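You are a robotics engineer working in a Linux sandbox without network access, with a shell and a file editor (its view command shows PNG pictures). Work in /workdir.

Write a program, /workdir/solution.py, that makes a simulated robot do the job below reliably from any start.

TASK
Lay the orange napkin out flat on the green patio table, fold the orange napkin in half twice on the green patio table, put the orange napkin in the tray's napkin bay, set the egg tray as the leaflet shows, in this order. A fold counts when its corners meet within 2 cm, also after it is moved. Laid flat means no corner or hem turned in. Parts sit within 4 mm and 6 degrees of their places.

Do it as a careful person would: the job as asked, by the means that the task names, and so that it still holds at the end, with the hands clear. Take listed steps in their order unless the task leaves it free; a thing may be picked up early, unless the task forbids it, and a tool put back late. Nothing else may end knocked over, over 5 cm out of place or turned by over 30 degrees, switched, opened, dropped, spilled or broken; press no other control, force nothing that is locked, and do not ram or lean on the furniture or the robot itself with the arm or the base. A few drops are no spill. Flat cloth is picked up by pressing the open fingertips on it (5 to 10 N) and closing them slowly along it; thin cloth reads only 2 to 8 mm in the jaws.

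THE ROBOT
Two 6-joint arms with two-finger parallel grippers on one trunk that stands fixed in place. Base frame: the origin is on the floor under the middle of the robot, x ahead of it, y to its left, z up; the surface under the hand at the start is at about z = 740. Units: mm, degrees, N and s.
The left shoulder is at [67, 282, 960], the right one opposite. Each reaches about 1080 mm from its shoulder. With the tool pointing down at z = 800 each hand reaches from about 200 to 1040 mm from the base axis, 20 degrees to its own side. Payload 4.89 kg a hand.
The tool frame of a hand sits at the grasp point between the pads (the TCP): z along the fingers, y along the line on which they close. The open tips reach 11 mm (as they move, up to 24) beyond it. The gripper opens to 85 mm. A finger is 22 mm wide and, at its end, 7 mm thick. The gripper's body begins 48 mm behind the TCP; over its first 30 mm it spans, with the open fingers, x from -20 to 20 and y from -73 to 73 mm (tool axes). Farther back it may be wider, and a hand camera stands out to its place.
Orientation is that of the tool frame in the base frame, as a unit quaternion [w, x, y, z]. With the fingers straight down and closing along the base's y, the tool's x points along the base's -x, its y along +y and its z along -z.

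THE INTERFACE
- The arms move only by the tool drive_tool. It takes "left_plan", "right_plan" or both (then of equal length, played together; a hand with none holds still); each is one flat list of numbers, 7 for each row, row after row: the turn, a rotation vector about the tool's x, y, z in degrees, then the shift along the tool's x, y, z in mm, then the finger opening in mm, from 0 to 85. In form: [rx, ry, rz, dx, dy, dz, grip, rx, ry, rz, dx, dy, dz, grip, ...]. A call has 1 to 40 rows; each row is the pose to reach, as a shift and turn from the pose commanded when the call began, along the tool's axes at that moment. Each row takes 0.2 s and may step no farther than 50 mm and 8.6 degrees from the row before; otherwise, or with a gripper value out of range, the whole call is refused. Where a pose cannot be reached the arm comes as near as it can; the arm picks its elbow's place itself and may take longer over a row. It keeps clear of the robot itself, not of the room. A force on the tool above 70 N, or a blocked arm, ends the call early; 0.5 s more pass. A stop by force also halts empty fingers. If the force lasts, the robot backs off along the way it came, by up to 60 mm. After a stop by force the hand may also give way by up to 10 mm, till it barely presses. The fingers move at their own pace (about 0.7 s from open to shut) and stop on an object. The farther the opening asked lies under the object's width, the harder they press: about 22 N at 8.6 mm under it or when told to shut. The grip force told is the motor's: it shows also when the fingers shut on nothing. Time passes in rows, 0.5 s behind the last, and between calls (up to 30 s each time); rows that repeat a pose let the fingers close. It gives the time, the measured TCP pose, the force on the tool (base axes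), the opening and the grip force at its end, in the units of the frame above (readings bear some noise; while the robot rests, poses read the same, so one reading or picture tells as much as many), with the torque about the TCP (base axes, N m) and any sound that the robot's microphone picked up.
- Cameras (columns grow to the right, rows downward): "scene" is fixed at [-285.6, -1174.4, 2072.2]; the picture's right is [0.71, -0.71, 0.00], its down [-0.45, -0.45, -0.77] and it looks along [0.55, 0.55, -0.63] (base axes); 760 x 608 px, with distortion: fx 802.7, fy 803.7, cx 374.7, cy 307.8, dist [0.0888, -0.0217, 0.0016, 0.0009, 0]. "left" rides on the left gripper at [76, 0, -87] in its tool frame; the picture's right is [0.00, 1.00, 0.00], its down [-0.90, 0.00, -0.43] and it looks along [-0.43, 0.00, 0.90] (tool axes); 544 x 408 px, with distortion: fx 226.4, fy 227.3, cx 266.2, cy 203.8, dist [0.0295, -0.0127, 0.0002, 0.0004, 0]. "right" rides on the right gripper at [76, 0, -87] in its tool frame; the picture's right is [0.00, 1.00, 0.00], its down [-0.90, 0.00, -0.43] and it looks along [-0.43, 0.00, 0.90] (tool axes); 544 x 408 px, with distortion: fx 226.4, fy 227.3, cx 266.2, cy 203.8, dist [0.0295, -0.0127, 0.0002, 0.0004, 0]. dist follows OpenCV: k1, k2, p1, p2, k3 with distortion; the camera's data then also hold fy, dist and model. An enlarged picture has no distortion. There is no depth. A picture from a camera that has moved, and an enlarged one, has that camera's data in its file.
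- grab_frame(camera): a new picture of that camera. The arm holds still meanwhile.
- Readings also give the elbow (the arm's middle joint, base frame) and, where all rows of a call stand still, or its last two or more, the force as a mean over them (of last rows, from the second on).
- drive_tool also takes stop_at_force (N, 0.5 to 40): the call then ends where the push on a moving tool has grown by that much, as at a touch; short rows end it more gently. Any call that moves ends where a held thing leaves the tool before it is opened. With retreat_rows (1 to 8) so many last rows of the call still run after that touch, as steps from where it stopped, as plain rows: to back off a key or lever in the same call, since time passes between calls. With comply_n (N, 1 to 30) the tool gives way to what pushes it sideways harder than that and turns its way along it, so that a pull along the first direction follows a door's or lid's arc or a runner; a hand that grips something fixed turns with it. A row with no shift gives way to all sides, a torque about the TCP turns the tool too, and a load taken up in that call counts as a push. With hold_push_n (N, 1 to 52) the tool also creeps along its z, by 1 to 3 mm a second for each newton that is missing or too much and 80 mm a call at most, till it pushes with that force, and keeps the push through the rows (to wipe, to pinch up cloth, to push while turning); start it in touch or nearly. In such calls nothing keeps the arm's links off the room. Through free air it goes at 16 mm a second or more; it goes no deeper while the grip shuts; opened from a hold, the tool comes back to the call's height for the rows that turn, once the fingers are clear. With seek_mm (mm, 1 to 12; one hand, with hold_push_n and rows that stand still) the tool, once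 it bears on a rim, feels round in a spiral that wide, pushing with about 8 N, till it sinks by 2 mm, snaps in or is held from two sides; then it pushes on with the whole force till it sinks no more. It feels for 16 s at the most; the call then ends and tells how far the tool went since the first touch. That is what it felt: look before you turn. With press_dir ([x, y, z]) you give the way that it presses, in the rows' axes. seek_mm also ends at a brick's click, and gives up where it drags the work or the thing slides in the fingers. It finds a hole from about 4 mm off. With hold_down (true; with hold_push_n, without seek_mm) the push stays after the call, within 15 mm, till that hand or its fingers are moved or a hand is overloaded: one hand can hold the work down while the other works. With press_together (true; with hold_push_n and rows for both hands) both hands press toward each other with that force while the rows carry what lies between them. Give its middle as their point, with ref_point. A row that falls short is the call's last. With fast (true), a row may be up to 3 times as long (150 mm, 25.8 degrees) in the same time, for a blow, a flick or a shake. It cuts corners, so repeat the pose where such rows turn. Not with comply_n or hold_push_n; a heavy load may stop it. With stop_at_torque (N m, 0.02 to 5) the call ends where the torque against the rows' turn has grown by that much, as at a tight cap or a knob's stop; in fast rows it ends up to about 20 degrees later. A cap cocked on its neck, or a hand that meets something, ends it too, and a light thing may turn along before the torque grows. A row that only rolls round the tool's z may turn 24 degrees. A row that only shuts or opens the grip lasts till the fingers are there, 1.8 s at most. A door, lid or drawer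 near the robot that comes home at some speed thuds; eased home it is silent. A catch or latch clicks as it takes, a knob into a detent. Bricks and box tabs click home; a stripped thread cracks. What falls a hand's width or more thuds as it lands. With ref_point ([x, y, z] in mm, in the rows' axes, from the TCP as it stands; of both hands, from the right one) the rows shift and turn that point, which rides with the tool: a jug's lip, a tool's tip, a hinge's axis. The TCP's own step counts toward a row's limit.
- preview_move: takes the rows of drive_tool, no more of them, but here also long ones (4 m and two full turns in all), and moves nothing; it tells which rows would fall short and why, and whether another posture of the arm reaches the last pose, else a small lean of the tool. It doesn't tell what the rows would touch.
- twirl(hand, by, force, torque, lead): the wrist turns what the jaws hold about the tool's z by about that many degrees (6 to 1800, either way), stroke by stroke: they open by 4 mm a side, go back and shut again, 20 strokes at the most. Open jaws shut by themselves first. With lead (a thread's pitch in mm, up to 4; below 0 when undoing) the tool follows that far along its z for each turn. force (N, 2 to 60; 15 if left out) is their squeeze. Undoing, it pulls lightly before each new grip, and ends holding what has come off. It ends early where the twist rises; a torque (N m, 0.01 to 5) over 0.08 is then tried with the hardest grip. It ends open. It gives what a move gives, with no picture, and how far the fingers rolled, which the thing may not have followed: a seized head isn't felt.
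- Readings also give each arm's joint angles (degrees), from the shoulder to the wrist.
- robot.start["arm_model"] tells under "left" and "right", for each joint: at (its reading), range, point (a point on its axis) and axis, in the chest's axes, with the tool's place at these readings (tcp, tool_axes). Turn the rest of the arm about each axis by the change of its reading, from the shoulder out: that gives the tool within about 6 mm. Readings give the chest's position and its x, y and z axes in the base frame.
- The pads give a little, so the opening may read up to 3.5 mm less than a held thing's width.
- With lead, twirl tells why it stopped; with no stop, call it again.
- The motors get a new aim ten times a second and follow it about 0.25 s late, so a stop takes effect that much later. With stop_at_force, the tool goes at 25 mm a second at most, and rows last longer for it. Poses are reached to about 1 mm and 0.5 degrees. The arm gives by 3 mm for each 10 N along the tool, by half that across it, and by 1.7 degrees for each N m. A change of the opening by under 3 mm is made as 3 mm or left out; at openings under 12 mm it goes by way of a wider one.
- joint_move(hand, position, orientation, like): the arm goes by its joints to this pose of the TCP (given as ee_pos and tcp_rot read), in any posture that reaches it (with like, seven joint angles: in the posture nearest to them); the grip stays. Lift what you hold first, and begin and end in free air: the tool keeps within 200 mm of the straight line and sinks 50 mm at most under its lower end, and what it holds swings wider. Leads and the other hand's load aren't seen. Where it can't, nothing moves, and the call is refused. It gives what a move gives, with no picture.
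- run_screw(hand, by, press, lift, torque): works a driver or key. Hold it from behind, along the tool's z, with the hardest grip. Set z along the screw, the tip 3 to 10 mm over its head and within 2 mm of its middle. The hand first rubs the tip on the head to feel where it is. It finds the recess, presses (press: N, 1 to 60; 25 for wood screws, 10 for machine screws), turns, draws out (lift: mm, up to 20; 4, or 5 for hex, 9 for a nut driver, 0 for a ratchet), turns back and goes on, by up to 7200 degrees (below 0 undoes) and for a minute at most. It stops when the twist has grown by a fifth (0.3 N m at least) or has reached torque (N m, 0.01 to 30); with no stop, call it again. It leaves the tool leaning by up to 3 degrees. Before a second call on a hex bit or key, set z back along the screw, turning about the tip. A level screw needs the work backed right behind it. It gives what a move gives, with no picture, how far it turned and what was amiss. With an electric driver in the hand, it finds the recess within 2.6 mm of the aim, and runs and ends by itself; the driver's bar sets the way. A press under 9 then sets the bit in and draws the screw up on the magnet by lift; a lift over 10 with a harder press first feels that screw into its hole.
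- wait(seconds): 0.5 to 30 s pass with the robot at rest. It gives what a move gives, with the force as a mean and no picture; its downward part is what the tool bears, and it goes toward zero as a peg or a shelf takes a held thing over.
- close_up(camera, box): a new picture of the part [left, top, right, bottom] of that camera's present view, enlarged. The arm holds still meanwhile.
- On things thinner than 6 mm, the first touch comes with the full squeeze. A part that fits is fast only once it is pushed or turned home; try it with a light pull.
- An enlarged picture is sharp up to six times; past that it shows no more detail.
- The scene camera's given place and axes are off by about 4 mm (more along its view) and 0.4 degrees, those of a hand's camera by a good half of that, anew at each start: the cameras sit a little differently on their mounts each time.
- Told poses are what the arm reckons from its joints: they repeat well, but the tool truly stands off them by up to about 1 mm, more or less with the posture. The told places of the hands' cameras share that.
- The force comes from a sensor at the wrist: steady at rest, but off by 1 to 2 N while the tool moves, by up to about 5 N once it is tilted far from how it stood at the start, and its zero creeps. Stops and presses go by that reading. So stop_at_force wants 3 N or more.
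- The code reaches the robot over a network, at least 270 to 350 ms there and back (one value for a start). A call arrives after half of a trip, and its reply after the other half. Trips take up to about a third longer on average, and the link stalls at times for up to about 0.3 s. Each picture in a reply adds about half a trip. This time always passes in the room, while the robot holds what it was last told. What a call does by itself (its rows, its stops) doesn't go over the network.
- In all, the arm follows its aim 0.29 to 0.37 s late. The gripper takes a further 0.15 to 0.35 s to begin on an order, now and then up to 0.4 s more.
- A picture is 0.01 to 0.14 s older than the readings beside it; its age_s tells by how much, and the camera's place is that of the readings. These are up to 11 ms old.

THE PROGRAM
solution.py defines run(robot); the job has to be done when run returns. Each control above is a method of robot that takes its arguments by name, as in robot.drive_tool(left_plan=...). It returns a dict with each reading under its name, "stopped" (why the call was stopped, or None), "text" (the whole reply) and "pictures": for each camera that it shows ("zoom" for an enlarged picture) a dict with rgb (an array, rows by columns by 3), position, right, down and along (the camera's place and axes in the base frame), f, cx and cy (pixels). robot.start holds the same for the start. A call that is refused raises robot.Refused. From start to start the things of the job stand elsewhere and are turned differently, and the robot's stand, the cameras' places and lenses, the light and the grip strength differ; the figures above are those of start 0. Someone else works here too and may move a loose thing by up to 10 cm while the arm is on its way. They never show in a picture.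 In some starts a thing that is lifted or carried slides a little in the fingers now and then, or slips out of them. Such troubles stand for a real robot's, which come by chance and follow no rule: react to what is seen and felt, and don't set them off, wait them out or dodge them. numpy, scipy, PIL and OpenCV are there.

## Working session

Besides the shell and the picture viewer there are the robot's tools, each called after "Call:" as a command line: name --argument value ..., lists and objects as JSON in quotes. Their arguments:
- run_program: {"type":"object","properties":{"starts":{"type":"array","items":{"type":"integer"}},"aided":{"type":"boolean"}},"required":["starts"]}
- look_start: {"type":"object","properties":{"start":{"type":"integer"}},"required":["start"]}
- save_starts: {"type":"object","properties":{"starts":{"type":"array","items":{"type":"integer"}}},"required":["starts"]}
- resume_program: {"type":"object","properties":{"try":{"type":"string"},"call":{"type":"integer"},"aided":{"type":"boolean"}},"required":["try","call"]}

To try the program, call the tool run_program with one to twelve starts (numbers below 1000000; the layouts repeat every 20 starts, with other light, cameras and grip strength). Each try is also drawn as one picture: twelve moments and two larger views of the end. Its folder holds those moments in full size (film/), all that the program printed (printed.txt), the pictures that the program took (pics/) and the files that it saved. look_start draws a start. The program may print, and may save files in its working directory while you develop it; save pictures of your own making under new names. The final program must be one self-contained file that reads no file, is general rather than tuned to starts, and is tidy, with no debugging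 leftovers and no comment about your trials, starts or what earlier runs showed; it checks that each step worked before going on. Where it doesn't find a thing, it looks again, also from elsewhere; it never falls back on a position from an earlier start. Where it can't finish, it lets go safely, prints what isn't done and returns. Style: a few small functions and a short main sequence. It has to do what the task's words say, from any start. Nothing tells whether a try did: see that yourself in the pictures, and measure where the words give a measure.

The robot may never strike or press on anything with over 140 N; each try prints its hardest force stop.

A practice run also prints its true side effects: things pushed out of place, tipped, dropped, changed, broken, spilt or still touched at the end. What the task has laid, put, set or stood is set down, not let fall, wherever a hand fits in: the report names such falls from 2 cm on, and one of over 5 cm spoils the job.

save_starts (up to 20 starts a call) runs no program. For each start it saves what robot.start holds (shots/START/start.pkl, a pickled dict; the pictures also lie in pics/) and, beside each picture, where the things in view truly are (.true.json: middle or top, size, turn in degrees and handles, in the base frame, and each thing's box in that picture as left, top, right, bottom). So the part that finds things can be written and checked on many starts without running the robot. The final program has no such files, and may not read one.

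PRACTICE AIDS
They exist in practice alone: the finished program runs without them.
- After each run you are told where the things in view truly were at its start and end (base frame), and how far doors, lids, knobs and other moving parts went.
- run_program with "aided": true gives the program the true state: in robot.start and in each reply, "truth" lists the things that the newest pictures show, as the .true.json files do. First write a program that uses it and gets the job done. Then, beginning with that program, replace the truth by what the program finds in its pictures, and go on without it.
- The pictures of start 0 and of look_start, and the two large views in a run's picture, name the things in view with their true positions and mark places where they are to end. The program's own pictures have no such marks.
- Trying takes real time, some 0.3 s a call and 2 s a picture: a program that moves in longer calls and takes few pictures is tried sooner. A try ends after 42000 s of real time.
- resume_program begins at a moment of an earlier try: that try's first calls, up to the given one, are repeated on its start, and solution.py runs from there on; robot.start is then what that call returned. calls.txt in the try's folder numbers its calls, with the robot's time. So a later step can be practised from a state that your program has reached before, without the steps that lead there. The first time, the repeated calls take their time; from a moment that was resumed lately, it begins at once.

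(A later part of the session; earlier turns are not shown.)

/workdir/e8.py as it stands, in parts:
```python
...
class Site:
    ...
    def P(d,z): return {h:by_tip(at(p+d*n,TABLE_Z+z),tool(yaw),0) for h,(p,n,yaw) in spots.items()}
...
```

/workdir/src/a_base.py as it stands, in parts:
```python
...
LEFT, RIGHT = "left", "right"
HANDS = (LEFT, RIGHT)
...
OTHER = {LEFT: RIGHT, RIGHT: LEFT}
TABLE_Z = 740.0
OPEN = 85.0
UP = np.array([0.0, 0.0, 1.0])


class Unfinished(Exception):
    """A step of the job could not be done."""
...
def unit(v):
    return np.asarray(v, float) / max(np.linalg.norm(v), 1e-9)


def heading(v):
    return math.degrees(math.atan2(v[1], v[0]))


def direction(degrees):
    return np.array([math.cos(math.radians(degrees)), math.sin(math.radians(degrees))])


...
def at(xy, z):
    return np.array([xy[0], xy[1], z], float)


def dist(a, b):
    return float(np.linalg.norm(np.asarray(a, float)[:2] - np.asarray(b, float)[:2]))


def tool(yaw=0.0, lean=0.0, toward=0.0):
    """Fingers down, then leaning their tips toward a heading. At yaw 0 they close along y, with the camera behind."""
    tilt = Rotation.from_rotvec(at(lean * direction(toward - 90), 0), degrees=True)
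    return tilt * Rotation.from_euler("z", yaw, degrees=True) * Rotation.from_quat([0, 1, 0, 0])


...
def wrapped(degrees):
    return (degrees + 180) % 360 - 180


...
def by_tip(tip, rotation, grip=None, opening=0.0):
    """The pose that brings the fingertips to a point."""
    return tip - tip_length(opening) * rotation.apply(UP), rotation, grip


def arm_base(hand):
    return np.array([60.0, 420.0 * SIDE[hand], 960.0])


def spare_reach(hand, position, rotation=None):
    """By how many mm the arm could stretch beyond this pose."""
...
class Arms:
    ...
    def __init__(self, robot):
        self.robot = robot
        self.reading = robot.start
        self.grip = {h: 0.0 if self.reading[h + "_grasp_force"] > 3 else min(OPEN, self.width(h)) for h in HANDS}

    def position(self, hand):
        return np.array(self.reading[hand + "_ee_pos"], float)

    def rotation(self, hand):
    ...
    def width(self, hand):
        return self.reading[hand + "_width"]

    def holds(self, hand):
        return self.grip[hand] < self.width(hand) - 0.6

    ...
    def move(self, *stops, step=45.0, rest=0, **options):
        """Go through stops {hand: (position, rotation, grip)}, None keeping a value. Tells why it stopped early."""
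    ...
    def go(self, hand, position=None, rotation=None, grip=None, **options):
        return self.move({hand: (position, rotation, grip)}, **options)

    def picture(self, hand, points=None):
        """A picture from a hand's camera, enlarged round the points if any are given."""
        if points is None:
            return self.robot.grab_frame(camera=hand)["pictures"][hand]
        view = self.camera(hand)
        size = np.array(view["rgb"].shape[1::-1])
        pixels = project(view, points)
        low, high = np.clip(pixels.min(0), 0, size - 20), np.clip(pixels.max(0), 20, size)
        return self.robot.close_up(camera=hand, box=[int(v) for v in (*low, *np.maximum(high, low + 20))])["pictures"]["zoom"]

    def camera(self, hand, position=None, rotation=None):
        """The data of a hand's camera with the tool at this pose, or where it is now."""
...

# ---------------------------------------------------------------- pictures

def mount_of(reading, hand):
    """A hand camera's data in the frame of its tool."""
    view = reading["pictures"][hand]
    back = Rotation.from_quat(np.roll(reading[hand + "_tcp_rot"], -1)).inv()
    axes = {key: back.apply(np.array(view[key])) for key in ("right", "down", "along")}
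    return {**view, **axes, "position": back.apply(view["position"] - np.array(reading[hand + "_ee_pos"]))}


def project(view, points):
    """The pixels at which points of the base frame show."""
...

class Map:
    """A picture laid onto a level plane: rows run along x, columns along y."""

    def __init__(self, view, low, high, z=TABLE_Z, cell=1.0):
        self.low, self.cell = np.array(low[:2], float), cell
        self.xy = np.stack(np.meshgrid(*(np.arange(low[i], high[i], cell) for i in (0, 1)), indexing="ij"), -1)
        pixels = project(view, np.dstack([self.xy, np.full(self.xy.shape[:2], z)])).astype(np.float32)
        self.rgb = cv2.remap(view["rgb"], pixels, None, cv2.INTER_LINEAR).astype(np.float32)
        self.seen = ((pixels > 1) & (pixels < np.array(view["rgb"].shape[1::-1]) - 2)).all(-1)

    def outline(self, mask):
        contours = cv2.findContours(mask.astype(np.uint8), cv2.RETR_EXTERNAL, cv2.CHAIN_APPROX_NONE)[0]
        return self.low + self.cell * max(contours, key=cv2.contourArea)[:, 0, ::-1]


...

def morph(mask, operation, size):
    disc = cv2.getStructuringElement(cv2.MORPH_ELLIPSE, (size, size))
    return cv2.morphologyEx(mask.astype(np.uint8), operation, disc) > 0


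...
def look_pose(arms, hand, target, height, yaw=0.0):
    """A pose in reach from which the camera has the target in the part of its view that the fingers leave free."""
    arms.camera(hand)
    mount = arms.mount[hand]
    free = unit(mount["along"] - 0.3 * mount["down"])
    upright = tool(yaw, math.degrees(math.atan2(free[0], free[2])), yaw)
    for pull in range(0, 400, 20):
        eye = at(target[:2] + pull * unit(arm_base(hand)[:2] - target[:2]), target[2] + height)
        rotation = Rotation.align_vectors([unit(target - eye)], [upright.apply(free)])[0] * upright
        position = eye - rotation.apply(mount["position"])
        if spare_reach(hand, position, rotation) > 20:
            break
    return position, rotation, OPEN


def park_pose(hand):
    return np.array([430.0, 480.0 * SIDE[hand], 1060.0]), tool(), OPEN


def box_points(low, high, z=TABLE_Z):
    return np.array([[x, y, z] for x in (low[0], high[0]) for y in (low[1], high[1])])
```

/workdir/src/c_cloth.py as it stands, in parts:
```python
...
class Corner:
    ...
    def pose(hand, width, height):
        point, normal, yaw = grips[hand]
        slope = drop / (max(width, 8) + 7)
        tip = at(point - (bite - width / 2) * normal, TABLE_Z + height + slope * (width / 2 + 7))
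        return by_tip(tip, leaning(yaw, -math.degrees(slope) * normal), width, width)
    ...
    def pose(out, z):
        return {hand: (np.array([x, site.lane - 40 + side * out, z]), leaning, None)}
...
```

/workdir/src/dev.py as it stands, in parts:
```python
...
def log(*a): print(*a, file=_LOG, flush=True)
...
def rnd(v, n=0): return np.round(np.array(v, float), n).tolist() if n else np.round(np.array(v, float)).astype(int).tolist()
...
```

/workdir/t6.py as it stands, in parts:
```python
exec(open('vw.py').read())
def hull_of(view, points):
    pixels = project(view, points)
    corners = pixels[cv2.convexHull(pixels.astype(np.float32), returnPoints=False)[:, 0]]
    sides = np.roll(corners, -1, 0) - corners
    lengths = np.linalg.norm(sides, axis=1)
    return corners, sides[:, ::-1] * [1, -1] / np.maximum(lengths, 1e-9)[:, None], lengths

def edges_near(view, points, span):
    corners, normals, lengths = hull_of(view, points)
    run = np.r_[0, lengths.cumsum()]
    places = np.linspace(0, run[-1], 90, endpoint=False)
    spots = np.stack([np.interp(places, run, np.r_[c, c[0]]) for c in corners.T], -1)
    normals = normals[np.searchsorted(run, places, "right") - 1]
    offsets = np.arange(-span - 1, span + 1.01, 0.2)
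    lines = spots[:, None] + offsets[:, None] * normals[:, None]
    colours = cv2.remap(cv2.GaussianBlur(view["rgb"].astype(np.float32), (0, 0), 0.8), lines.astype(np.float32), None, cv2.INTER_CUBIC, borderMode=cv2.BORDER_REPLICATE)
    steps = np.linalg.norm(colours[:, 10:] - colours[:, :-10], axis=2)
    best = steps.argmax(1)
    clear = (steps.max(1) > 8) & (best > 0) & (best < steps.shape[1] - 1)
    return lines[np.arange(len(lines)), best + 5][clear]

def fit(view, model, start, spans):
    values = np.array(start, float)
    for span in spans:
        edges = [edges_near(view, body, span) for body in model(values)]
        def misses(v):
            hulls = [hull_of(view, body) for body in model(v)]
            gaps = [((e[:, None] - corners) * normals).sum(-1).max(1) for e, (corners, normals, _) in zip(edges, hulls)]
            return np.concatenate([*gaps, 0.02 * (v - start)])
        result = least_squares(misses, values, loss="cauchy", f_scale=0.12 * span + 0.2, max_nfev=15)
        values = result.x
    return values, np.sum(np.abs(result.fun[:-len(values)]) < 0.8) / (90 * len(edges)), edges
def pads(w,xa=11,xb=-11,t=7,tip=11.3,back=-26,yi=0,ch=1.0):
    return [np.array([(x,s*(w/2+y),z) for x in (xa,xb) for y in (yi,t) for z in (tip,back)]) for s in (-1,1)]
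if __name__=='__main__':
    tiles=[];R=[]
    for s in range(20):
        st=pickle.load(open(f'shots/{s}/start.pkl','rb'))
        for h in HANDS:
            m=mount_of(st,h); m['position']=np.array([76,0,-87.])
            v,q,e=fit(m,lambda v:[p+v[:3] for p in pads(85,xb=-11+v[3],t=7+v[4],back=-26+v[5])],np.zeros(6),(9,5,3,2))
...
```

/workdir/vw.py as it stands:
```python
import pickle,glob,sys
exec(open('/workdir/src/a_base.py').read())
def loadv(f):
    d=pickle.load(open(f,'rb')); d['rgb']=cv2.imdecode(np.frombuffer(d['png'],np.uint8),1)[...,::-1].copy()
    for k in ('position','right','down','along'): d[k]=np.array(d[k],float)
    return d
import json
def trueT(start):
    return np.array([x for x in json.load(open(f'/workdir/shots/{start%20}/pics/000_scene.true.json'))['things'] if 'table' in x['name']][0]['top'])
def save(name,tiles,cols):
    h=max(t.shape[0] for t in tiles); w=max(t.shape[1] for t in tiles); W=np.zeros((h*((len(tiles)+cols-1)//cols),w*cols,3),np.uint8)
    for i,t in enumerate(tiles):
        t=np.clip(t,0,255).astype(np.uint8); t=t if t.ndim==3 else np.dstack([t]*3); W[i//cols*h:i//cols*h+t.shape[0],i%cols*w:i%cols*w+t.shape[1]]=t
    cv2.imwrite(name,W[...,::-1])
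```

View /workdir/v/a.png

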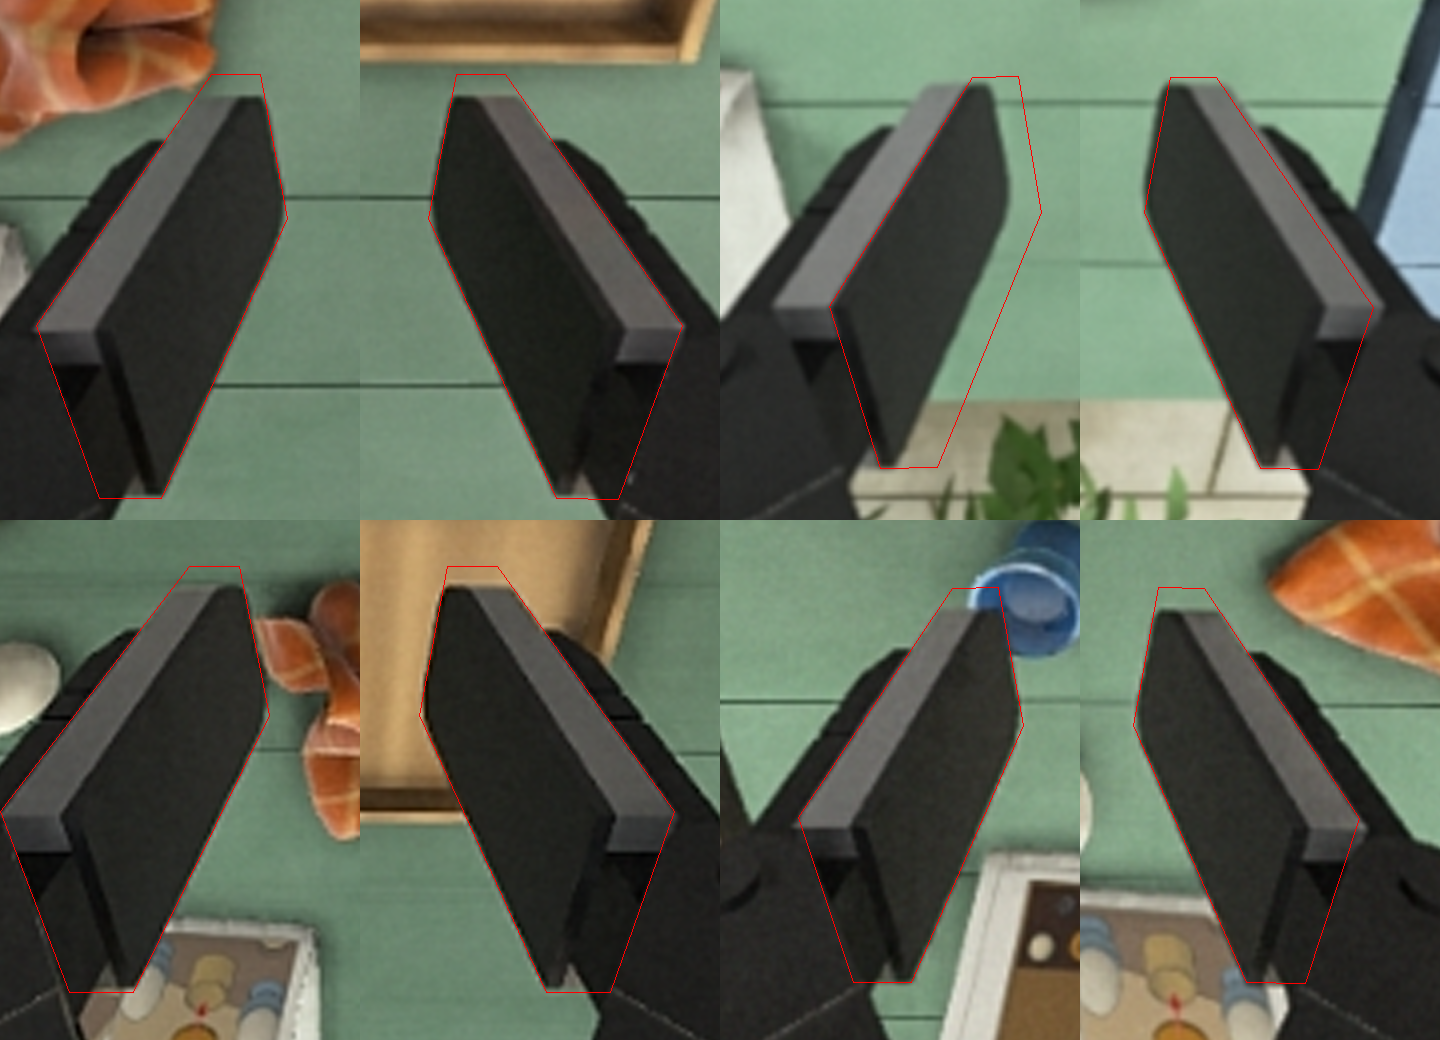

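```bash
cd /workdir
python - <<'E'
import re
p='/workdir/src/a_base.py'; s=open(p).read()
s=s.replace('''        self.grip = {h: 0.0 if self.reading[h + "_grasp_force"] > 3 else min(OPEN, self.width(h)) for h in HANDS}
''','''        self.grip = {h: 0.0 if self.reading[h + "_grasp_force"] > 3 else min(OPEN, self.width(h)) for h in HANDS}
        self.mount = {h: mount_of(robot.start, h) for h in HANDS}
        self.mount_error = {h: np.zeros(3) for h in HANDS}
        self.green = {h: table_colour(robot.start["pictures"][h]["rgb"]) for h in HANDS}
''')
a=s.index('    def picture(self'); b=s.index('# ---------------------------------------------------------------- pictures')
s=s[:a]+'''    def bring(self, hand, pose):
        """Move one hand to a pose while the other makes way."""
        return self.move({hand: pose, OTHER[hand]: park_pose(OTHER[hand])})

    def picture(self, hand, points=None):
        """A picture from a hand's camera, enlarged round the points if any are given."""
        rotation = self.rotation(hand)
        if points is None:
            view = self.robot.grab_frame(camera=hand)["pictures"][hand]
        else:
            size = np.array(self.mount[hand]["rgb"].shape[1::-1])
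            pixels = project(self.mount[hand], rotation.inv().apply(points - self.position(hand)))
            low, high = np.clip(pixels.min(0), 0, size - 20), np.clip(pixels.max(0), 20, size)
            view = self.robot.close_up(camera=hand, box=[int(v) for v in (*low, *np.maximum(high, low + 20))])["pictures"]["zoom"]
        return {**view, "position": view["position"] - rotation.apply(self.mount_error[hand]), "green": self.green[hand]}


'''+s[b:]
a=s.index('class Map:'); b=s.index('def morph(')
s=s[:a]+'''def shades(rgb):
    """Red over green, blue over green and green itself, as logarithms."""
    red, green, blue = np.moveaxis(np.log(cv2.GaussianBlur(rgb.astype(np.float32), (0, 0), 0.7) + 4), -1, 0)
    return np.dstack([red - green, blue - green, green])


def table_colour(rgb):
    """The shades of the green table in a picture, which take in the camera's colour cast."""
    pixels = shades(rgb).reshape(-1, 3)
    return np.median(pixels[(pixels[:, 0] < -0.07) & (pixels[:, 1] < 0.05) & (pixels[:, 2] > 3.8)], axis=0)


class Map:
    """A picture laid onto a level plane, rows along x and columns along y, its shades measured from the table's."""

    def __init__(self, view, low, high, z=TABLE_Z, cell=1.0):
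        self.low, self.cell = np.array(low[:2], float), cell
        self.xy = np.stack(np.meshgrid(*(np.arange(low[i], high[i], cell) for i in (0, 1)), indexing="ij"), -1)
        pixels = project(view, np.dstack([self.xy, np.full(self.xy.shape[:2], z)])).astype(np.float32)
        self.seen = ((pixels > 1) & (pixels < np.array(view["rgb"].shape[1::-1]) - 2)).all(-1)
        self.red, self.blue, self.light = np.moveaxis(cv2.remap(shades(view["rgb"]), pixels, None, cv2.INTER_LINEAR) - view["green"], -1, 0)
        self.table = self.seen & (np.hypot(self.red, self.blue) < 0.12)
        if self.table.mean() > 0.1:
            self.light -= np.median(self.light[self.table])

    def outline(self, mask):
        contours = cv2.findContours(mask.astype(np.uint8), cv2.RETR_EXTERNAL, cv2.CHAIN_APPROX_NONE)[0]
        return self.low + self.cell * max(contours, key=cv2.contourArea)[:, 0, ::-1]

    def filled(self, outline):
        cells = np.round(16 * (outline - self.low)[:, ::-1] / self.cell).astype(np.int32)
        return cv2.fillPoly(np.zeros(self.seen.shape, np.uint8), [cells], 1, shift=4) > 0

    def blobs(self, mask, least):
        """The outlines of the mask's pieces that cover at least so many square millimetres."""
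        contours = cv2.findContours((mask & self.seen).astype(np.uint8), cv2.RETR_EXTERNAL, cv2.CHAIN_APPROX_NONE)[0]
        return [self.low + self.cell * c[::-1, 0, ::-1] for c in contours if cv2.contourArea(c) * self.cell ** 2 > least]


def area(outline):
    return cv2.contourArea(outline.astype(np.float32))


def box_of(outline):
    """The middle of the smallest rectangle round an outline, its short and long side, and the long side's heading."""
    middle, (first, second), turn = cv2.minAreaRect(outline.astype(np.float32))
    return np.array(middle), min(first, second), max(first, second), turn + (90 if second > first else 0)


'''+s[b:]
s=s.replace('''    arms.camera(hand)
''','')
s+='''

def hull_of(view, points):
    """The corners of a convex body's outline in a picture, with the outward normals and lengths of its sides."""
    pixels = project(view, points)
    corners = pixels[cv2.convexHull(pixels.astype(np.float32), returnPoints=False)[:, 0]]
    sides = np.roll(corners, -1, 0) - corners
    lengths = np.linalg.norm(sides, axis=1)
    return corners, sides[:, ::-1] * [1, -1] / np.maximum(lengths, 1e-9)[:, None], lengths


def edges_near(view, image, points, span):
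    """The sharpest changes of colour within a span of pixels of a convex body's outline, all round it."""
    corners, normals, lengths = hull_of(view, points)
    run = np.r_[0, lengths.cumsum()]
    places = np.linspace(0, run[-1], EDGE_SAMPLES, endpoint=False)
    spots = np.stack([np.interp(places, run, np.r_[c, c[0]]) for c in corners.T], -1)
    offsets = np.arange(-span - 1, span + 1.01, 0.25)[:, None]
    lines = spots[:, None] + offsets * normals[np.searchsorted(run, places, "right") - 1, None]
    colours = cv2.remap(image, lines.astype(np.float32), None, cv2.INTER_CUBIC, borderMode=cv2.BORDER_REPLICATE)
    steps = np.linalg.norm(colours[:, 8:] - colours[:, :-8], axis=2)
    best = steps.argmax(1)
    return lines[np.arange(len(lines)), best + 4][(steps.max(1) > 5) & (best > 0) & (best < steps.shape[1] - 1)]


def fit(view, body, start, spans):
    """The values for which body(values) has its outline on the picture's edges, and the share of the outline that has."""
    image = cv2.GaussianBlur(view["rgb"].astype(np.float32), (0, 0), 1.2)
    values = np.array(start, float)
    scale = view["f"] / np.linalg.norm(body(values).mean(0) - view["position"])
    for span in spans:
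        edges = edges_near(view, image, body(values), span * scale)

        def misses(trial):
            corners, normals, _ = hull_of(view, body(trial))
            return np.r_[((edges[:, None] - corners) * normals).sum(-1).max(1) / scale, 0.05 * (trial - start)]
        result = least_squares(misses, values, loss="cauchy", f_scale=0.2 * span, max_nfev=12)
        values = result.x
    return values, np.sum(np.abs(result.fun[:len(edges)]) < 0.4 * spans[-1]) / EDGE_SAMPLES
'''
s=s.replace('UP = np.array([0.0, 0.0, 1.0])\n','UP = np.array([0.0, 0.0, 1.0])\nEDGE_SAMPLES = 90\n')
open(p,'w').write(s)
E
cat > src/b_site.py <<'E'


# ---------------------------------------------------------------- the table and the tray

TRAY_HALF = np.array([173.0, 112.0])
TRAY_RIM_Z, INSERT_Z, TRAY_FLOOR_Z = 766.0, 758.0, 746.0
LOOK_Z = 890.0
COLOURS = {  # the height at which a colour mostly shows, and its test
    "blue": (782, lambda m: m.blue - m.red > 0.25),
    "pale": (776, lambda m: (m.red > 0.08) & (m.red < 0.33) & (m.blue > 0.0) & (m.light > -0.03)),
    "dark": (786, lambda m: (m.red > 0.09) & (m.red < 0.3) & (m.blue > 0.06) & (m.light < -0.08)),
    "ochre": (768, lambda m: (m.red - m.blue > 0.4) & (m.red < 0.6) & (m.blue < -0.12)),
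}


class Tray:
    """The tray's middle and axes: the first points from the holes to the bay, the second to the left."""

    def __init__(self, x, y, turn):
        self.middle, self.axes = np.array([x, y]), np.array([direction(turn), direction(turn + 90)])
        self.bay = self.spot((61, 0))

    def spot(self, offset):
        return self.middle + np.asarray(offset) @ self.axes

    def covers(self, xy, margin=0):
        return (np.abs((xy - self.middle) @ self.axes.T) < TRAY_HALF + margin).all(-1)

    def body(self):
        return np.array([at(self.spot(TRAY_HALF * (a, b)), z) for a in (-1, 1) for b in (-1, 1) for z in (TABLE_Z, TRAY_RIM_Z)])


class Thing:
    """Something small that stands about, as far as an overview tells."""

    def __init__(self, colour, xy, top=TABLE_Z + 57):
        self.colour, self.xy, self.top = colour, xy, top
        self.kind, self.placed, self.likeness = None, False, {}


class Site:
    """What is known of the table: its front edge, the tray, the lane for the napkin and the things beside it."""

    def __init__(self, arms):
        self.things = []
        self.tray, self.front = find_tray(arms)
        self.lane = self.tray.middle[1] - 328

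    def survey(self, arms, hand, shift=(0, 0)):
        """Look over one hand's part of the table and note anew what stands there."""
        low, high = np.array([[-20, -640], [520, 230]] if hand == RIGHT else [[-20, -330], [520, 600]]) + [self.front, self.lane]
        target = np.array([self.front + 225, self.lane + (-260 if hand == RIGHT else 160)]) + shift
        arms.bring(hand, look_pose(arms, hand, at(target, TABLE_Z), 560))
        self.note(arms.picture(hand, box_points((low[0], target[1] - 340), (high[0], target[1] + 340))), low, high)

    def note(self, view, low, high):
        self.things = [thing for thing in self.things if thing.placed]
        self.ground = Map(view, low, high, cell=2.0)
        free = morph(self.ground.table, cv2.MORPH_CLOSE, 5)
        for thing, outline in things_in(view, low, high, self.tray):
            if all(dist(thing.xy, other.xy) > 30 for other in self.things if other.placed):
                self.things.append(thing)
                free |= morph(self.ground.filled(outline), cv2.MORPH_DILATE, 13) & ~self.tray.covers(self.ground.xy)
        self.distance = 2 * cv2.distanceTransform(np.pad(morph(free, cv2.MORPH_CLOSE, 5), 1).astype(np.uint8), cv2.DIST_L2, 5)[1:-1, 1:-1]

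    def room(self, xy, but=None):
        """How far a point of the table is from whatever else is there."""
        row, column = np.clip((xy - self.ground.low) / 2, 0, np.array(self.distance.shape) - 1).astype(int)
        return min([self.distance[row, column]] + [dist(xy, thing.xy) - 24 for thing in self.things if thing is not but])

    def highest(self, start, end, but):
        """The top of the highest thing near a straight way."""
        way = np.linspace(start[:2], end[:2], 30)
        return max([TRAY_RIM_Z] + [t.top for t in self.things if t is not but and np.linalg.norm(way - t.xy, axis=1).min() < 70])

    def free_spot(self, thing, near, room, allowed):
        """The allowed spot with so much room that lies nearest to a point; failing that, a tighter one."""
        spots = [xy for xy in self.ground.xy[::7, ::7].reshape(-1, 2) if allowed(xy)]
        if not spots:
            raise Unfinished("there is no room on the table")
        return min(spots, key=lambda xy: dist(xy, near) + 25 * max(0, room - self.room(xy, thing)))


def things_in(view, low, high, tray):
    """The small coloured things that a view shows on the table or in the tray, each with its outline on the table."""
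    for colour, (z, test) in COLOURS.items():
        plan = Map(view, low, high, z, 1.5)
        for outline in plan.blobs(morph(test(plan), cv2.MORPH_OPEN, 5), 170):
            middle, short, long, _ = box_of(outline)
            if long > 85 or short < 13:
                continue
            inside = plan.filled(outline)
            ring = morph(inside, cv2.MORPH_DILATE, 15) & ~morph(inside, cv2.MORPH_DILATE, 7)
            if plan.table[ring].mean() > 0.45 or (tray.covers(middle, -10) and colour != "ochre"):
                thing, hollow = Thing(colour, middle), (plan.light[inside] < -0.7).mean()
                thing.likeness = {"egg": short - 37, "salt": 37 - short, "honey": hollow - 0.05, "lid": 0.05 - hollow}
                yield thing, view["position"][:2] + (outline - view["position"][:2]) * (view["position"][2] - TABLE_Z) / (view["position"][2] - z)


def tray_in(view):
    """The tray, found by its dark insert, and the x of the table's front edge; or None."""
    plan = Map(view, (200, -150), (1100, 750), INSERT_Z, 2.0)
    insert = morph((plan.red > 0.28) & (plan.blue > -0.07) & (plan.light < 0.05), cv2.MORPH_OPEN, 3)
    for outline in plan.blobs(morph(insert, cv2.MORPH_CLOSE, 3), 12000):
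        middle, short, long, turn = box_of(outline)
        if abs(short - 122) < 22 and abs(long - 206) < 22:
            turn = turn % 180 - 90
            ground = Map(view, middle - [300, 330], middle + [0, 60], cell=2.0)
            table = morph(ground.table, cv2.MORPH_CLOSE, 5).mean(1) > 0.3
            front = ground.xy[np.flatnonzero(~table[:-25]).max(initial=0), 0, 0]
            return Tray(*(middle + 103 * direction(turn)), turn), front
    return None


def find_tray(arms):
    """The tray, measured by its rim, and the x of the table's front edge."""
    for target in ((530, 320), (700, 320), (480, 200), (620, 480)):
        arms.bring(LEFT, look_pose(arms, LEFT, at(target, TABLE_Z), 580))
        found = tray_in(arms.picture(LEFT))
        if found:
            tray, front = found
            arms.go(LEFT, *look_pose(arms, LEFT, at(tray.middle, TABLE_Z), 470))
            view = arms.picture(LEFT, tray.body() + 0.15 * (tray.body() - at(tray.middle, TABLE_Z)))
            values, share = fit(view, lambda v: Tray(*v).body(), (*tray.middle, heading(tray.axes[0])), (12, 6, 3))
            if share > 0.4:
                return Tray(*values), front
    raise Unfinished("the tray is not to be seen")


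def look_down(arms, hand, xy, yaw):
    """An enlarged picture from straight above a point, or from as nearly above it as the arm reaches."""
    rotation = tool(yaw)
    position = at(xy - rotation.apply(arms.mount[hand]["position"] - arms.mount_error[hand])[:2], LOOK_Z)
    while spare_reach(hand, position) < 12:
        position -= 10 * at(unit((position - arm_base(hand))[:2]), 0)
    arms.bring(hand, (position, rotation, None if arms.holds(hand) else OPEN))
    return arms.picture(hand, box_points(xy - 55, xy + 55, TABLE_Z + 35))


def calibrate(arms, hand, measure):
    """Measure one spot with the hand turned both ways: half the difference is the camera's offset on its mount."""
    first, second = measure(90), measure(-90)
    if first is None or second is None or dist(first, second) > 16:
        return False
    arms.mount_error[hand] += tool(90).inv().apply(at((first - second) / 2, 0))
    return True
E
cat > src/e_parts.py <<'E'


# ---------------------------------------------------------------- the parts

class Kind:
    """A round part: its profile, the height at which it is gripped, how far the tips go past that, and how it lies."""

    def __init__(self, colour, profile, grip, past, width, lying):
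        self.colour, self.grip, self.past, self.width, self.lying = colour, grip, past, width, lying
        self.height = profile[-1][0]
        self.points = np.array([at(radius * direction(turn), z - grip) for z, radius in profile for turn in range(0, 360, 9)])

    def body(self, xy, floor, tilt=0.0, toward=0.0):
        """Its surface points when it rests on a floor with its top tilted toward a heading."""
        points = Rotation.from_rotvec(at(tilt * direction(toward + 90), 0), degrees=True).apply(self.points)
        return points + at(xy, floor - points[:, 2].min())

    def rise(self, tilt):
        """How high its gripping point then is."""
        return -Rotation.from_euler("y", tilt, degrees=True).apply(self.points)[:, 2].min()


EGG = [(25 - (25 if a < 90 else 31) * math.cos(math.radians(a)), 21.5 * math.sin(math.radians(a))) for a in range(0, 181, 12)]
POT = [(0, 15), (42, 15), (54, 9)]
KINDS = {
    "cup": Kind("blue", [(0, 19), (37, 23), (44, 23)], 39, 10, 46, 84),
    "egg": Kind("pale", EGG, 25, 6, 43, 105),
    "honey": Kind("ochre", [(0, 22), (44, 22)], 32, 12, 44, 90),
    "lid": Kind("ochre", [(0, 17), (7, 23), (11, 23), (32, 7)], 26, 7, 15, None),
    "salt": Kind("pale", POT, 32, 12, 30, 90),
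    "pepper": Kind("dark", POT, 32, 12, 30, 90),
}
HOLES = {"left": (-72, 70, 20), "right": (-72, -70, 20), "middle": (-78, 0, 23), "front left": (-134, 40, 16), "front right": (-134, -40, 16)}
LEAFLET = [  # part, hole, height of its foot over the tray's floor, yaw of the hand
    ("cup", "left", 0, 0), ("cup", "right", 0, 0), ("egg", "left", 29, 0), ("egg", "right", 29, 0),
    ("honey", "middle", 0, 90), ("lid", "middle", 37, 90), ("salt", "front left", 0, 0), ("pepper", "front right", 0, 0),
]


def identify(view, thing, floor):
    """Find a thing again in a close view and tell its kind and pose. Gives whether it showed well and in the middle."""
    z, test = COLOURS[thing.colour]
    plan = Map(view, thing.xy - 70, thing.xy + 70, z, 0.7)
    outlines = plan.blobs(morph(morph(test(plan), cv2.MORPH_OPEN, 7), cv2.MORPH_CLOSE, 7), 170)
    thing.kind = None
    if not outlines:
        return False
    outline = min(outlines, key=lambda o: dist(o.mean(0), thing.xy) - area(o) ** 0.5 / 2)
    blob, (middle, _, _, turn) = plan.filled(outline), box_of(outline)
    thing.xy, off = middle, dist(middle, thing.xy)
    if off > 16:
        return False

    def shadow(points):
        flat = view["position"][:2] + (points - view["position"])[:, :2] * ((z - view["position"][2]) / (points[:, 2] - view["position"][2]))[:, None]
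        return cv2.convexHull(flat.astype(np.float32))[:, 0].astype(float)
    guesses = []
    for name, kind in KINDS.items():
        poses = [(0, 0)] + [(kind.lying, turn + 90 * k) for k in range(4 if kind.lying else 0)]
        for tilt, toward in poses if kind.colour == thing.colour else ():
            xy = 2 * middle - box_of(shadow(kind.body(middle, floor, tilt, toward)))[0]
            mask = plan.filled(shadow(kind.body(xy, floor, tilt, toward)))
            guesses.append(((mask & blob).sum() / (mask | blob).sum() + 0.05 * (tilt == 0), name, tilt, (*xy, floor, toward)))
    best = 0.9
    for overlap, name, tilt, start in sorted(guesses, reverse=True)[:3]:
        values, share = fit(view, lambda v: KINDS[name].body(v[:2], v[2], tilt, v[3]), start, (4, 2, 1.2))
        score = overlap + share - abs(values[2] - floor) / 60
        log('   guess', name, tilt, rnd(values, 1), round(overlap, 2), round(share, 2), round(score, 2))
        if score > best:
            best, thing.kind, thing.tilt, thing.xy, thing.toward = score, name, tilt, values[:2], values[3]
    return thing.kind is not None


def floor_under(site, xy):
    return INSERT_Z - 6 if site.tray.covers(xy) else TABLE_Z


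def best_grasp(site, hand, thing, xy, yaws=range(-90, 91, 15)):
    """The yaw and forward lean of the hand that reach a point and leave the fingers most room."""
    def merit(grasp):
        yaw, lean = grasp
        room = min(site.room(xy + out * direction(yaw + 90), thing) for out in (-48, -34, 34, 48))
        return min(room, 30) - abs(yaw) / 30 - lean / 2 + 5 * min(0, spare_reach(hand, at(xy, 830), tool(yaw, lean, yaw)) - 15)
    return max(itertools.product(yaws, (0, 14, 26)), key=merit)


def examine(arms, site, hand, thing, yaw=None):
    """Look at a thing from above, following it if it isn't quite there. Gives its place if it is a part."""
    for _ in range(3):
        before = thing.xy
        view = look_down(arms, hand, before, best_grasp(site, hand, thing, before)[0] if yaw is None else yaw)
        if identify(view, thing, floor_under(site, before)):
            return thing.xy
        if dist(before, thing.xy) < 8:
            break
    return None


def hand_for(xy):
    return LEFT if xy[1] > -200 and spare_reach(LEFT, at(xy, 830)) > 80 else RIGHT


def find_part(arms, site, name):
    """A loose part of this kind, just measured by the hand that is to take it."""
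    for looker, shift in ((None, None), (RIGHT, (0, 0)), (LEFT, (0, 0)), (RIGHT, (70, -150)), (LEFT, (70, 150)), (RIGHT, (-60, 130))):
        if looker:
            site.survey(arms, looker, shift)
        loose = [t for t in site.things if t.colour == KINDS[name].colour and not t.placed and t.kind in (name, None)]
        for thing in sorted(loose, key=lambda t: (t.kind is None, t.likeness.get(name, 0) < 0, -t.xy[1])):
            hand = hand_for(thing.xy)
            if examine(arms, site, hand, thing) is None:
                site.things.remove(thing)
                break
            if thing.kind == name:
                return hand, thing
    raise Unfinished(f"the {name} is not to be seen")


def hold_pose(kind, point, yaw, lean=0.0, back=0.0, grip=None):
    rotation = tool(yaw, lean, yaw)
    return by_tip(point + (kind.past - back) * rotation.apply(UP), rotation, grip, kind.width)


def withdraw(arms, hand, opening):
    """Open the fingers, draw them back along their length and rise."""
    arms.go(hand, grip=opening)
    clear = arms.position(hand) - 45 * arms.rotation(hand).apply(UP)
    arms.move({hand: (clear, None, None)}, {hand: (at(clear, LOOK_Z), None, None)}, step=30)


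def gripped(arms, hand, kind):
    return abs(arms.width(hand) - kind.width + 1.5) < 4.5


def pick(arms, site, hand, thing, yaw, lean=0.0):
    kind = KINDS[thing.kind]
    point, opening = at(thing.xy, floor_under(site, thing.xy) + kind.rise(thing.tilt)), kind.width + 18
    above = hold_pose(kind, point, yaw, lean, 45, opening)
    arms.move({hand: (at(above[0], max(above[0][2], LOOK_Z - 15)), above[1], opening)}, {hand: above}, step=30)
    blocked = arms.move(*({hand: hold_pose(kind, point, yaw, lean, back)} for back in (40, 0)), step=5, stop_at_force=5)
    if not blocked:
        arms.go(hand, grip=max(kind.width - 10, 0))
    if blocked or not gripped(arms, hand, kind):
        withdraw(arms, hand, opening)
        return False
    return True


def carry(arms, site, hand, thing, point, yaw, lean=0.0):
    """Take the held part over whatever is in the way to just above a point. Gives whether it is still held."""
    kind, start = KINDS[thing.kind], arms.position(hand)
    end, rotation, _ = hold_pose(kind, point + 18 * UP, yaw, lean)
    z = max(site.highest(start, end, thing) + kind.grip + 30, end[2], start[2] + 20)
    arms.move({hand: (at(start, z), None, None)}, {hand: (at(end, z), rotation, None)}, {hand: (end, None, None)}, step=28)
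    return gripped(arms, hand, kind)


def lower(arms, hand, kind, point, yaw, lean=0.0, beyond=1.0):
    """Lower the held part till it touches or is there. Gives how far above the point it stopped."""
    end, rotation, _ = hold_pose(kind, point, yaw, lean)
    arms.move(*({hand: (at(end, z), rotation, None)} for z in (arms.position(hand)[2] - 1, end[2] - beyond)), step=2.5, stop_at_force=3)
    return arms.position(hand)[2] - end[2]


def shift_part(arms, site, hand, thing, spot, stand_up=False):
    """Move a part to a spot of the table. One that lies is laid with its top to the left, or else stood up."""
    kind, tilt = KINDS[thing.kind], thing.tilt
    if stand_up:
        yaw, lean = wrapped(thing.toward + 180), tilt / 2 - 14
        end_yaw, end_lean, tilt = 90, lean - tilt, 0
    elif tilt:
        yaw, lean = best_grasp(site, hand, thing, thing.xy, [(thing.toward + 90) % 180 - 90])
        end_yaw, end_lean = wrapped(90 + yaw - thing.toward), lean
    else:
        yaw, lean = best_grasp(site, hand, thing, thing.xy)
        end_yaw, end_lean = best_grasp(site, hand, thing, spot)[0] if lean == 0 else yaw, lean
    point = at(spot, TABLE_Z + kind.rise(tilt))
    if not pick(arms, site, hand, thing, yaw, lean):
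        return
    if carry(arms, site, hand, thing, point, end_yaw, end_lean):
        lower(arms, hand, kind, point, end_yaw, end_lean, 8 if site.tray.covers(thing.xy) else 1)
        thing.xy = spot
    withdraw(arms, hand, kind.width + 16)


def clear_lane(arms, site):
    """Move the parts that stand in the napkin's way to the right end of the table."""
    def aside(xy):
        return site.lane - 570 < xy[1] < site.lane - 315 and spare_reach(RIGHT, at(xy, 830)) > 30
    strangers, calibrated = [], False
    for _ in range(14):
        site.survey(arms, RIGHT)
        close = [t for t in site.things if -290 < t.xy[1] - site.lane < 200 and all(dist(t.xy, xy) > 25 for xy in strangers)]
        if not calibrated and site.things:
            mark = min(site.things, key=lambda t: dist(t.xy, arm_base(RIGHT)) + 500 * (t.colour != "blue"))
            calibrated = calibrate(arms, RIGHT, lambda yaw: examine(arms, site, RIGHT, mark, yaw))
        if not close:
            return
        for thing in sorted(close, key=lambda t: t.xy[1]):
            if examine(arms, site, RIGHT, thing) is None:
                strangers += [thing.xy] * (thing.xy is not None)
                break
            shift_part(arms, site, RIGHT, thing, site.free_spot(thing, thing.xy, 62, aside))
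    raise Unfinished("there is no room for the napkin")


def fetch(arms, site, name):
    """Get a part upright into the left hand, by way of the middle of the table if need be."""
    def between(xy):
        return hand_for(xy) == LEFT and spare_reach(RIGHT, at(xy, 830)) > 30
    for _ in range(8):
        hand, thing = find_part(arms, site, name)
        handy = hand == LEFT and not site.tray.covers(thing.xy)
        if handy and not thing.tilt:
            if pick(arms, site, LEFT, thing, best_grasp(site, LEFT, thing, thing.xy)[0]):
                return thing
        elif handy and abs(wrapped(thing.toward - 90)) < 30 and site.room(thing.xy, thing) > 90:
            shift_part(arms, site, LEFT, thing, thing.xy, stand_up=True)
        else:
            near = np.array([site.front + 130, site.lane - 50])
            shift_part(arms, site, hand, thing, site.free_spot(thing, near, 110 if thing.tilt else 80, between))
    raise Unfinished(f"the {name} could not be picked up")


def see_hole(arms, site, hole, yaw):
    """The exact place of an empty hole, or None."""
    *offset, radius = HOLES[hole]
    ring, xy = np.array([at(radius * direction(turn), 0) for turn in range(0, 360, 9)]), site.tray.spot(offset)
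    view = look_down(arms, LEFT, xy, yaw)
    values, share = max((fit(view, lambda v: ring + v, at(xy + 3 * direction(turn), INSERT_Z), (4, 2, 1.2)) for turn in (0, 120, 240)), key=lambda f: f[1])
    log('   hole', hole, rnd(values, 1), rnd(values[:2] - site.tray.middle, 1), share)
    return values[:2] if share > 0.45 else None


def see_placed(arms, name, xy, foot, yaw):
    """The exact place of a part that should stand upright at this place and height, or None."""
    view = look_down(arms, LEFT, xy, yaw)
    values, share = fit(view, lambda v: KINDS[name].body(v[:2], v[2]), (*xy, foot), (4, 2, 1.2))
    log('   placed', name, rnd(values, 1), rnd(values - [*xy, foot], 1), share)
    return values[:2] if share > 0.45 and dist(values, xy) < 3.5 and abs(values[2] - foot) < 9 else None


def set_part(arms, site, name, hole, rise, yaw, under):
    """Set one part into its hole, or onto the part that is in that hole. Gives the part."""
    kind, foot = KINDS[name], TRAY_FLOOR_Z + rise
    for _ in range(5):
        xy = see_placed(arms, under.kind, under.xy, TRAY_FLOOR_Z, yaw) if under else see_hole(arms, site, hole, yaw)
        if xy is None:
            site.tray = find_tray(arms)[0]
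            if under:
                under.xy = site.tray.spot(HOLES[hole][:2])
            continue
        thing, point = fetch(arms, site, name), at(xy, foot + kind.grip)
        if carry(arms, site, LEFT, thing, point, yaw):
            short = lower(arms, LEFT, kind, point, yaw)
            log('   lower', name, round(short, 1), rnd(arms.position(LEFT)[:2] - xy, 1))
            if short > 6 and not under:
                arms.move({LEFT: (None, None, None)}, rest=2, hold_push_n=8, seek_mm=4)
            thing.xy = xy
        withdraw(arms, LEFT, kind.width + 12)
        if thing.xy is xy and see_placed(arms, name, xy, foot, yaw) is not None:
            thing.placed, thing.top = True, foot + kind.height
            return thing
    raise Unfinished(f"the {name} is not in its place")


def set_tray(arms, site):
    site.survey(arms, RIGHT)
    holes = {}
    for name, hole, rise, yaw in LEAFLET:
        holes[hole] = set_part(arms, site, name, hole, rise, yaw, holes.get(hole))
E
cat > t5.py <<'E'
exec(open('vw.py').read()); exec(open('src/b_site.py').read())
import time
names=['egg cup','boiled egg','salt pot','pepper pot','honey pot','honey pot lid']
for s in (0,6,10,11,13,19):
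    st=pickle.load(open(f'shots/{s}/start.pkl','rb')); T=trueT(s)
    d=loadv(f'runs/006_start{s}/v002.pkl'); d['green']=table_colour(st['pictures']['left']['rgb'])
    r=tray_in(d); print(s,T, r and (np.round(r[0].middle-T[:2]),round(heading(r[0].axes[0]),1),r[1]-T[0]))
    tray=r[0]
    v,q=fit(d,lambda v:Tray(*v).body(),(*tray.middle,heading(tray.axes[0])),(12,6,3)); print('  fit',np.round(v-[*T[:2],0],1),q)
    d=loadv(f'runs/006_start{s}/v003.pkl'); d['green']=table_colour(st['pictures']['right']['rgb'])
    th=[t for t in d['truth'] if t['name'] in names]
    t0=time.time()
    for t,o in things_in(d,T[:2]+[-375,-630],T[:2]+[165,240],tray):
        n=min(th,key=lambda x:dist(x['centre'],t.xy)); print('   ',t.colour,n['name'],np.round(t.xy-n['centre'][:2]),{k:round(float(v),2) for k,v in t.likeness.items() if k in('egg','honey')})
    print(time.time()-t0)
E
python t5.py
```

```text
0 [830.  20. 740.] (array([-142.,  334.]), 0.0, np.float64(-365.0))
  fit [-1.440e+02  3.349e+02 -1.000e-01] 0.9555555555555556
    blue egg cup [-5.  3.] {'egg': 3.5, 'honey': 0.04}
    blue egg cup [4. 2.] {'egg': 12.8, 'honey': 0.26}
    pale boiled egg [-1.  1.] {'egg': 8.0, 'honey': -0.05}
    pale boiled egg [1. 3.] {'egg': 3.5, 'honey': -0.05}
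    pale salt pot [0. 3.] {'egg': -5.47, 'honey': -0.05}
    dark pepper pot [0. 4.] {'egg': -13.0, 'honey': 0.07}
    ochre honey pot lid [-2.  9.] {'egg': 2.0, 'honey': -0.05}
    ochre honey pot [-3.  0.] {'egg': 8.93, 'honey': 0.07}
0.08121323585510254
6 [880. -80. 740.] (array([-146.,  335.]), -0.6, np.float64(-368.6932373046875))
  fit [-1.556e+02  3.346e+02  1.000e-01] 0.8
    blue egg cup [ 1. -4.] {'egg': 9.5, 'honey': 0.23}
    blue egg cup [ 4. -7.] {'egg': 12.5, 'honey': 0.3}
    pale pepper pot [97. 62.] {'egg': -14.66, 'honey': -0.05}
    pale boiled egg [-1.  1.] {'egg': 6.5, 'honey': -0.05}
    pale boiled egg [ 0. -8.] {'egg': 5.0, 'honey': -0.05}
    pale salt pot [6. 1.] {'egg': -6.24, 'honey': -0.05}
    dark pepper pot [-3. -9.] {'egg': -14.5, 'honey': 0.27}
    ochre honey pot [ 5. -5.] {'egg': 10.63, 'honey': 0.31}
    ochre honey pot lid [ -0. -13.] {'egg': 4.07, 'honey': -0.05}
0.07647085189819336
10 [830. 120. 740.] (array([-143.,  339.]), -0.7, np.float64(-364.086181640625))
  fit [-1.528e+02  3.387e+02 -2.000e-01] 0.7
    blue egg cup [-4. -8.] {'egg': 6.6, 'honey': 0.18}
    blue egg cup [-0. -2.] {'egg': 10.73, 'honey': -0.03}
    pale boiled egg [-2. -4.] {'egg': 5.0, 'honey': -0.05}
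    pale salt pot [-1. -1.] {'egg': -5.5, 'honey': -0.05}
    pale boiled egg [ 1. -5.] {'egg': 7.11, 'honey': -0.05}
    dark pepper pot [ 1. -5.] {'egg': -16.88, 'honey': 0.2}
    ochre honey pot [ 1. -2.] {'egg': 7.19, 'honey': 0.35}
    ochre honey pot lid [5. 7.] {'egg': 5.43, 'honey': -0.05}
0.07396245002746582
11 [680.  70. 740.] (array([-136.,  341.]), 0.0, np.float64(-359.0))
  fit [-1.296e+02  3.318e+02 -2.000e-01] 0.5
    blue egg cup [ 1. -0.] {'egg': 9.5, 'honey': 0.08}
    blue egg cup [4. 4.] {'egg': 9.67, 'honey': 0.25}
    pale boiled egg [ 3. -4.] {'egg': 5.0, 'honey': -0.05}
    pale boiled egg [-0. -2.] {'egg': 4.59, 'honey': -0.05}
    pale salt pot [3. 0.] {'egg': -5.5, 'honey': -0.05}
    dark pepper pot [0. 0.] {'egg': -13.0, 'honey': -0.01}
    ochre honey pot lid [-6.  4.] {'egg': 5.07, 'honey': -0.05}
    ochre honey pot [-2. -1.] {'egg': 8.0, 'honey': 0.29}
0.07959485054016113
13 [730. -80. 740.] (array([-142.,  337.]), 0.0, np.float64(-363.0))
  fit [-134.7  337.5    0. ] 0.8111111111111111
    blue egg cup [-4.  2.] {'egg': 8.61, 'honey': 0.23}
    blue egg cup [-3.  4.] {'egg': 4.81, 'honey': 0.3}
    pale boiled egg [-2. -4.] {'egg': 5.0, 'honey': -0.05}
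    pale salt pot [1. 0.] {'egg': -7.0, 'honey': -0.05}
    pale boiled egg [-2. -1.] {'egg': 2.58, 'honey': -0.05}
    dark pepper pot [0. 1.] {'egg': -13.0, 'honey': 0.2}
    ochre honey pot lid [-2.  2.] {'egg': 8.0, 'honey': -0.05}
    ochre honey pot [-3. -3.] {'egg': 8.0, 'honey': 0.49}
0.07581210136413574
19 [730. -30. 740.] (array([-139.,  339.]), 0.0, np.float64(-360.0))
  fit [-1.322e+02  3.386e+02 -1.000e-01] 0.8111111111111111
    blue egg cup [-4.  3.] {'egg': 11.0, 'honey': 0.21}
    blue egg cup [-4. -0.] {'egg': 11.39, 'honey': 0.09}
    pale boiled egg [171. 167.] {'egg': -17.91, 'honey': -0.05}
    pale boiled egg [-4.  4.] {'egg': 5.0, 'honey': -0.05}
    pale boiled egg [0. 6.] {'egg': -2.0, 'honey': -0.05}
    pale salt pot [-3.  3.] {'egg': -7.0, 'honey': -0.05}
    dark pepper pot [-3.  4.] {'egg': -14.86, 'honey': 0.2}
    ochre honey pot [0. 4.] {'egg': 6.5, 'honey': 0.17}
    ochre honey pot lid [2. 5.] {'egg': 6.49, 'honey': -0.05}
0.07890844345092773
```

```bash
cd /workdir; cat > t5.py <<'E'
exec(open('vw.py').read())
for s in range(20):
    T=trueT(s); P={}
    for c in ('scene','left','right'):
        for t in json.load(open(f'shots/{s}/pics/000_{c}.true.json'))['things']:
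            if t['name']=='leaflet' and abs(t['centre'][1]-T[1])<560: P[tuple(t['centre'])]=t
    for t in P.values(): print(s,np.array(t['centre'])-T,{k:v for k,v in t.items() if k not in('centre','name','box')})
st=pickle.load(open('shots/0/start.pkl','rb')); print(st['arm_model']['left']['range'])
E
python t5.py
```

```text
1 [ 214. -259.  133.] {'size': [420.0, 193.0, 265.0], 'yaw': -94.0, 'tilt': 0, 'foot_top_z': [740.0, 1005.0]}
2 [ 206. -311.  133.] {'size': [420.0, 193.0, 265.0], 'yaw': -94.0, 'tilt': 0, 'foot_top_z': [740.0, 1005.0]}
3 [ 184. -239.  133.] {'size': [420.0, 193.0, 265.0], 'yaw': -92.0, 'tilt': 0, 'foot_top_z': [740.0, 1005.0]}
5 [ 198. -348.  133.] {'size': [420.0, 193.0, 265.0], 'yaw': -93.0, 'tilt': 0, 'foot_top_z': [740.0, 1005.0]}
7 [ 177. -349.  133.] {'size': [420.0, 193.0, 265.0], 'yaw': -98.0, 'tilt': 0, 'foot_top_z': [740.0, 1005.0]}
11 [ 194. -182.  133.] {'size': [420.0, 193.0, 265.0], 'yaw': -86.0, 'tilt': 0, 'foot_top_z': [740.0, 1005.0]}
13 [ 215. -269.  133.] {'size': [420.0, 193.0, 265.0], 'yaw': -90.0, 'tilt': 0, 'foot_top_z': [740.0, 1005.0]}
16 [ 210. -266.  133.] {'size': [420.0, 193.0, 265.0], 'yaw': -85.0, 'tilt': 0, 'foot_top_z': [740.0, 1005.0]}
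17 [ 214. -330.  133.] {'size': [420.0, 193.0, 265.0], 'yaw': -96.0, 'tilt': 0, 'foot_top_z': [740.0, 1005.0]}
18 [ 192. -296.  133.] {'size': [420.0, 193.0, 265.0], 'yaw': -87.0, 'tilt': 0, 'foot_top_z': [740.0, 1005.0]}
19 [ 211. -187.  133.] {'size': [420.0, 193.0, 265.0], 'yaw': -96.0, 'tilt': 0, 'foot_top_z': [740.0, 1005.0]}
[[-170.0, 170.0], [-95.0, 112.0], [0.0, 0.0], [2.0, 164.0], [-66.0, 273.0], [-170.0, 170.0], [-175.0, 175.0]]
```

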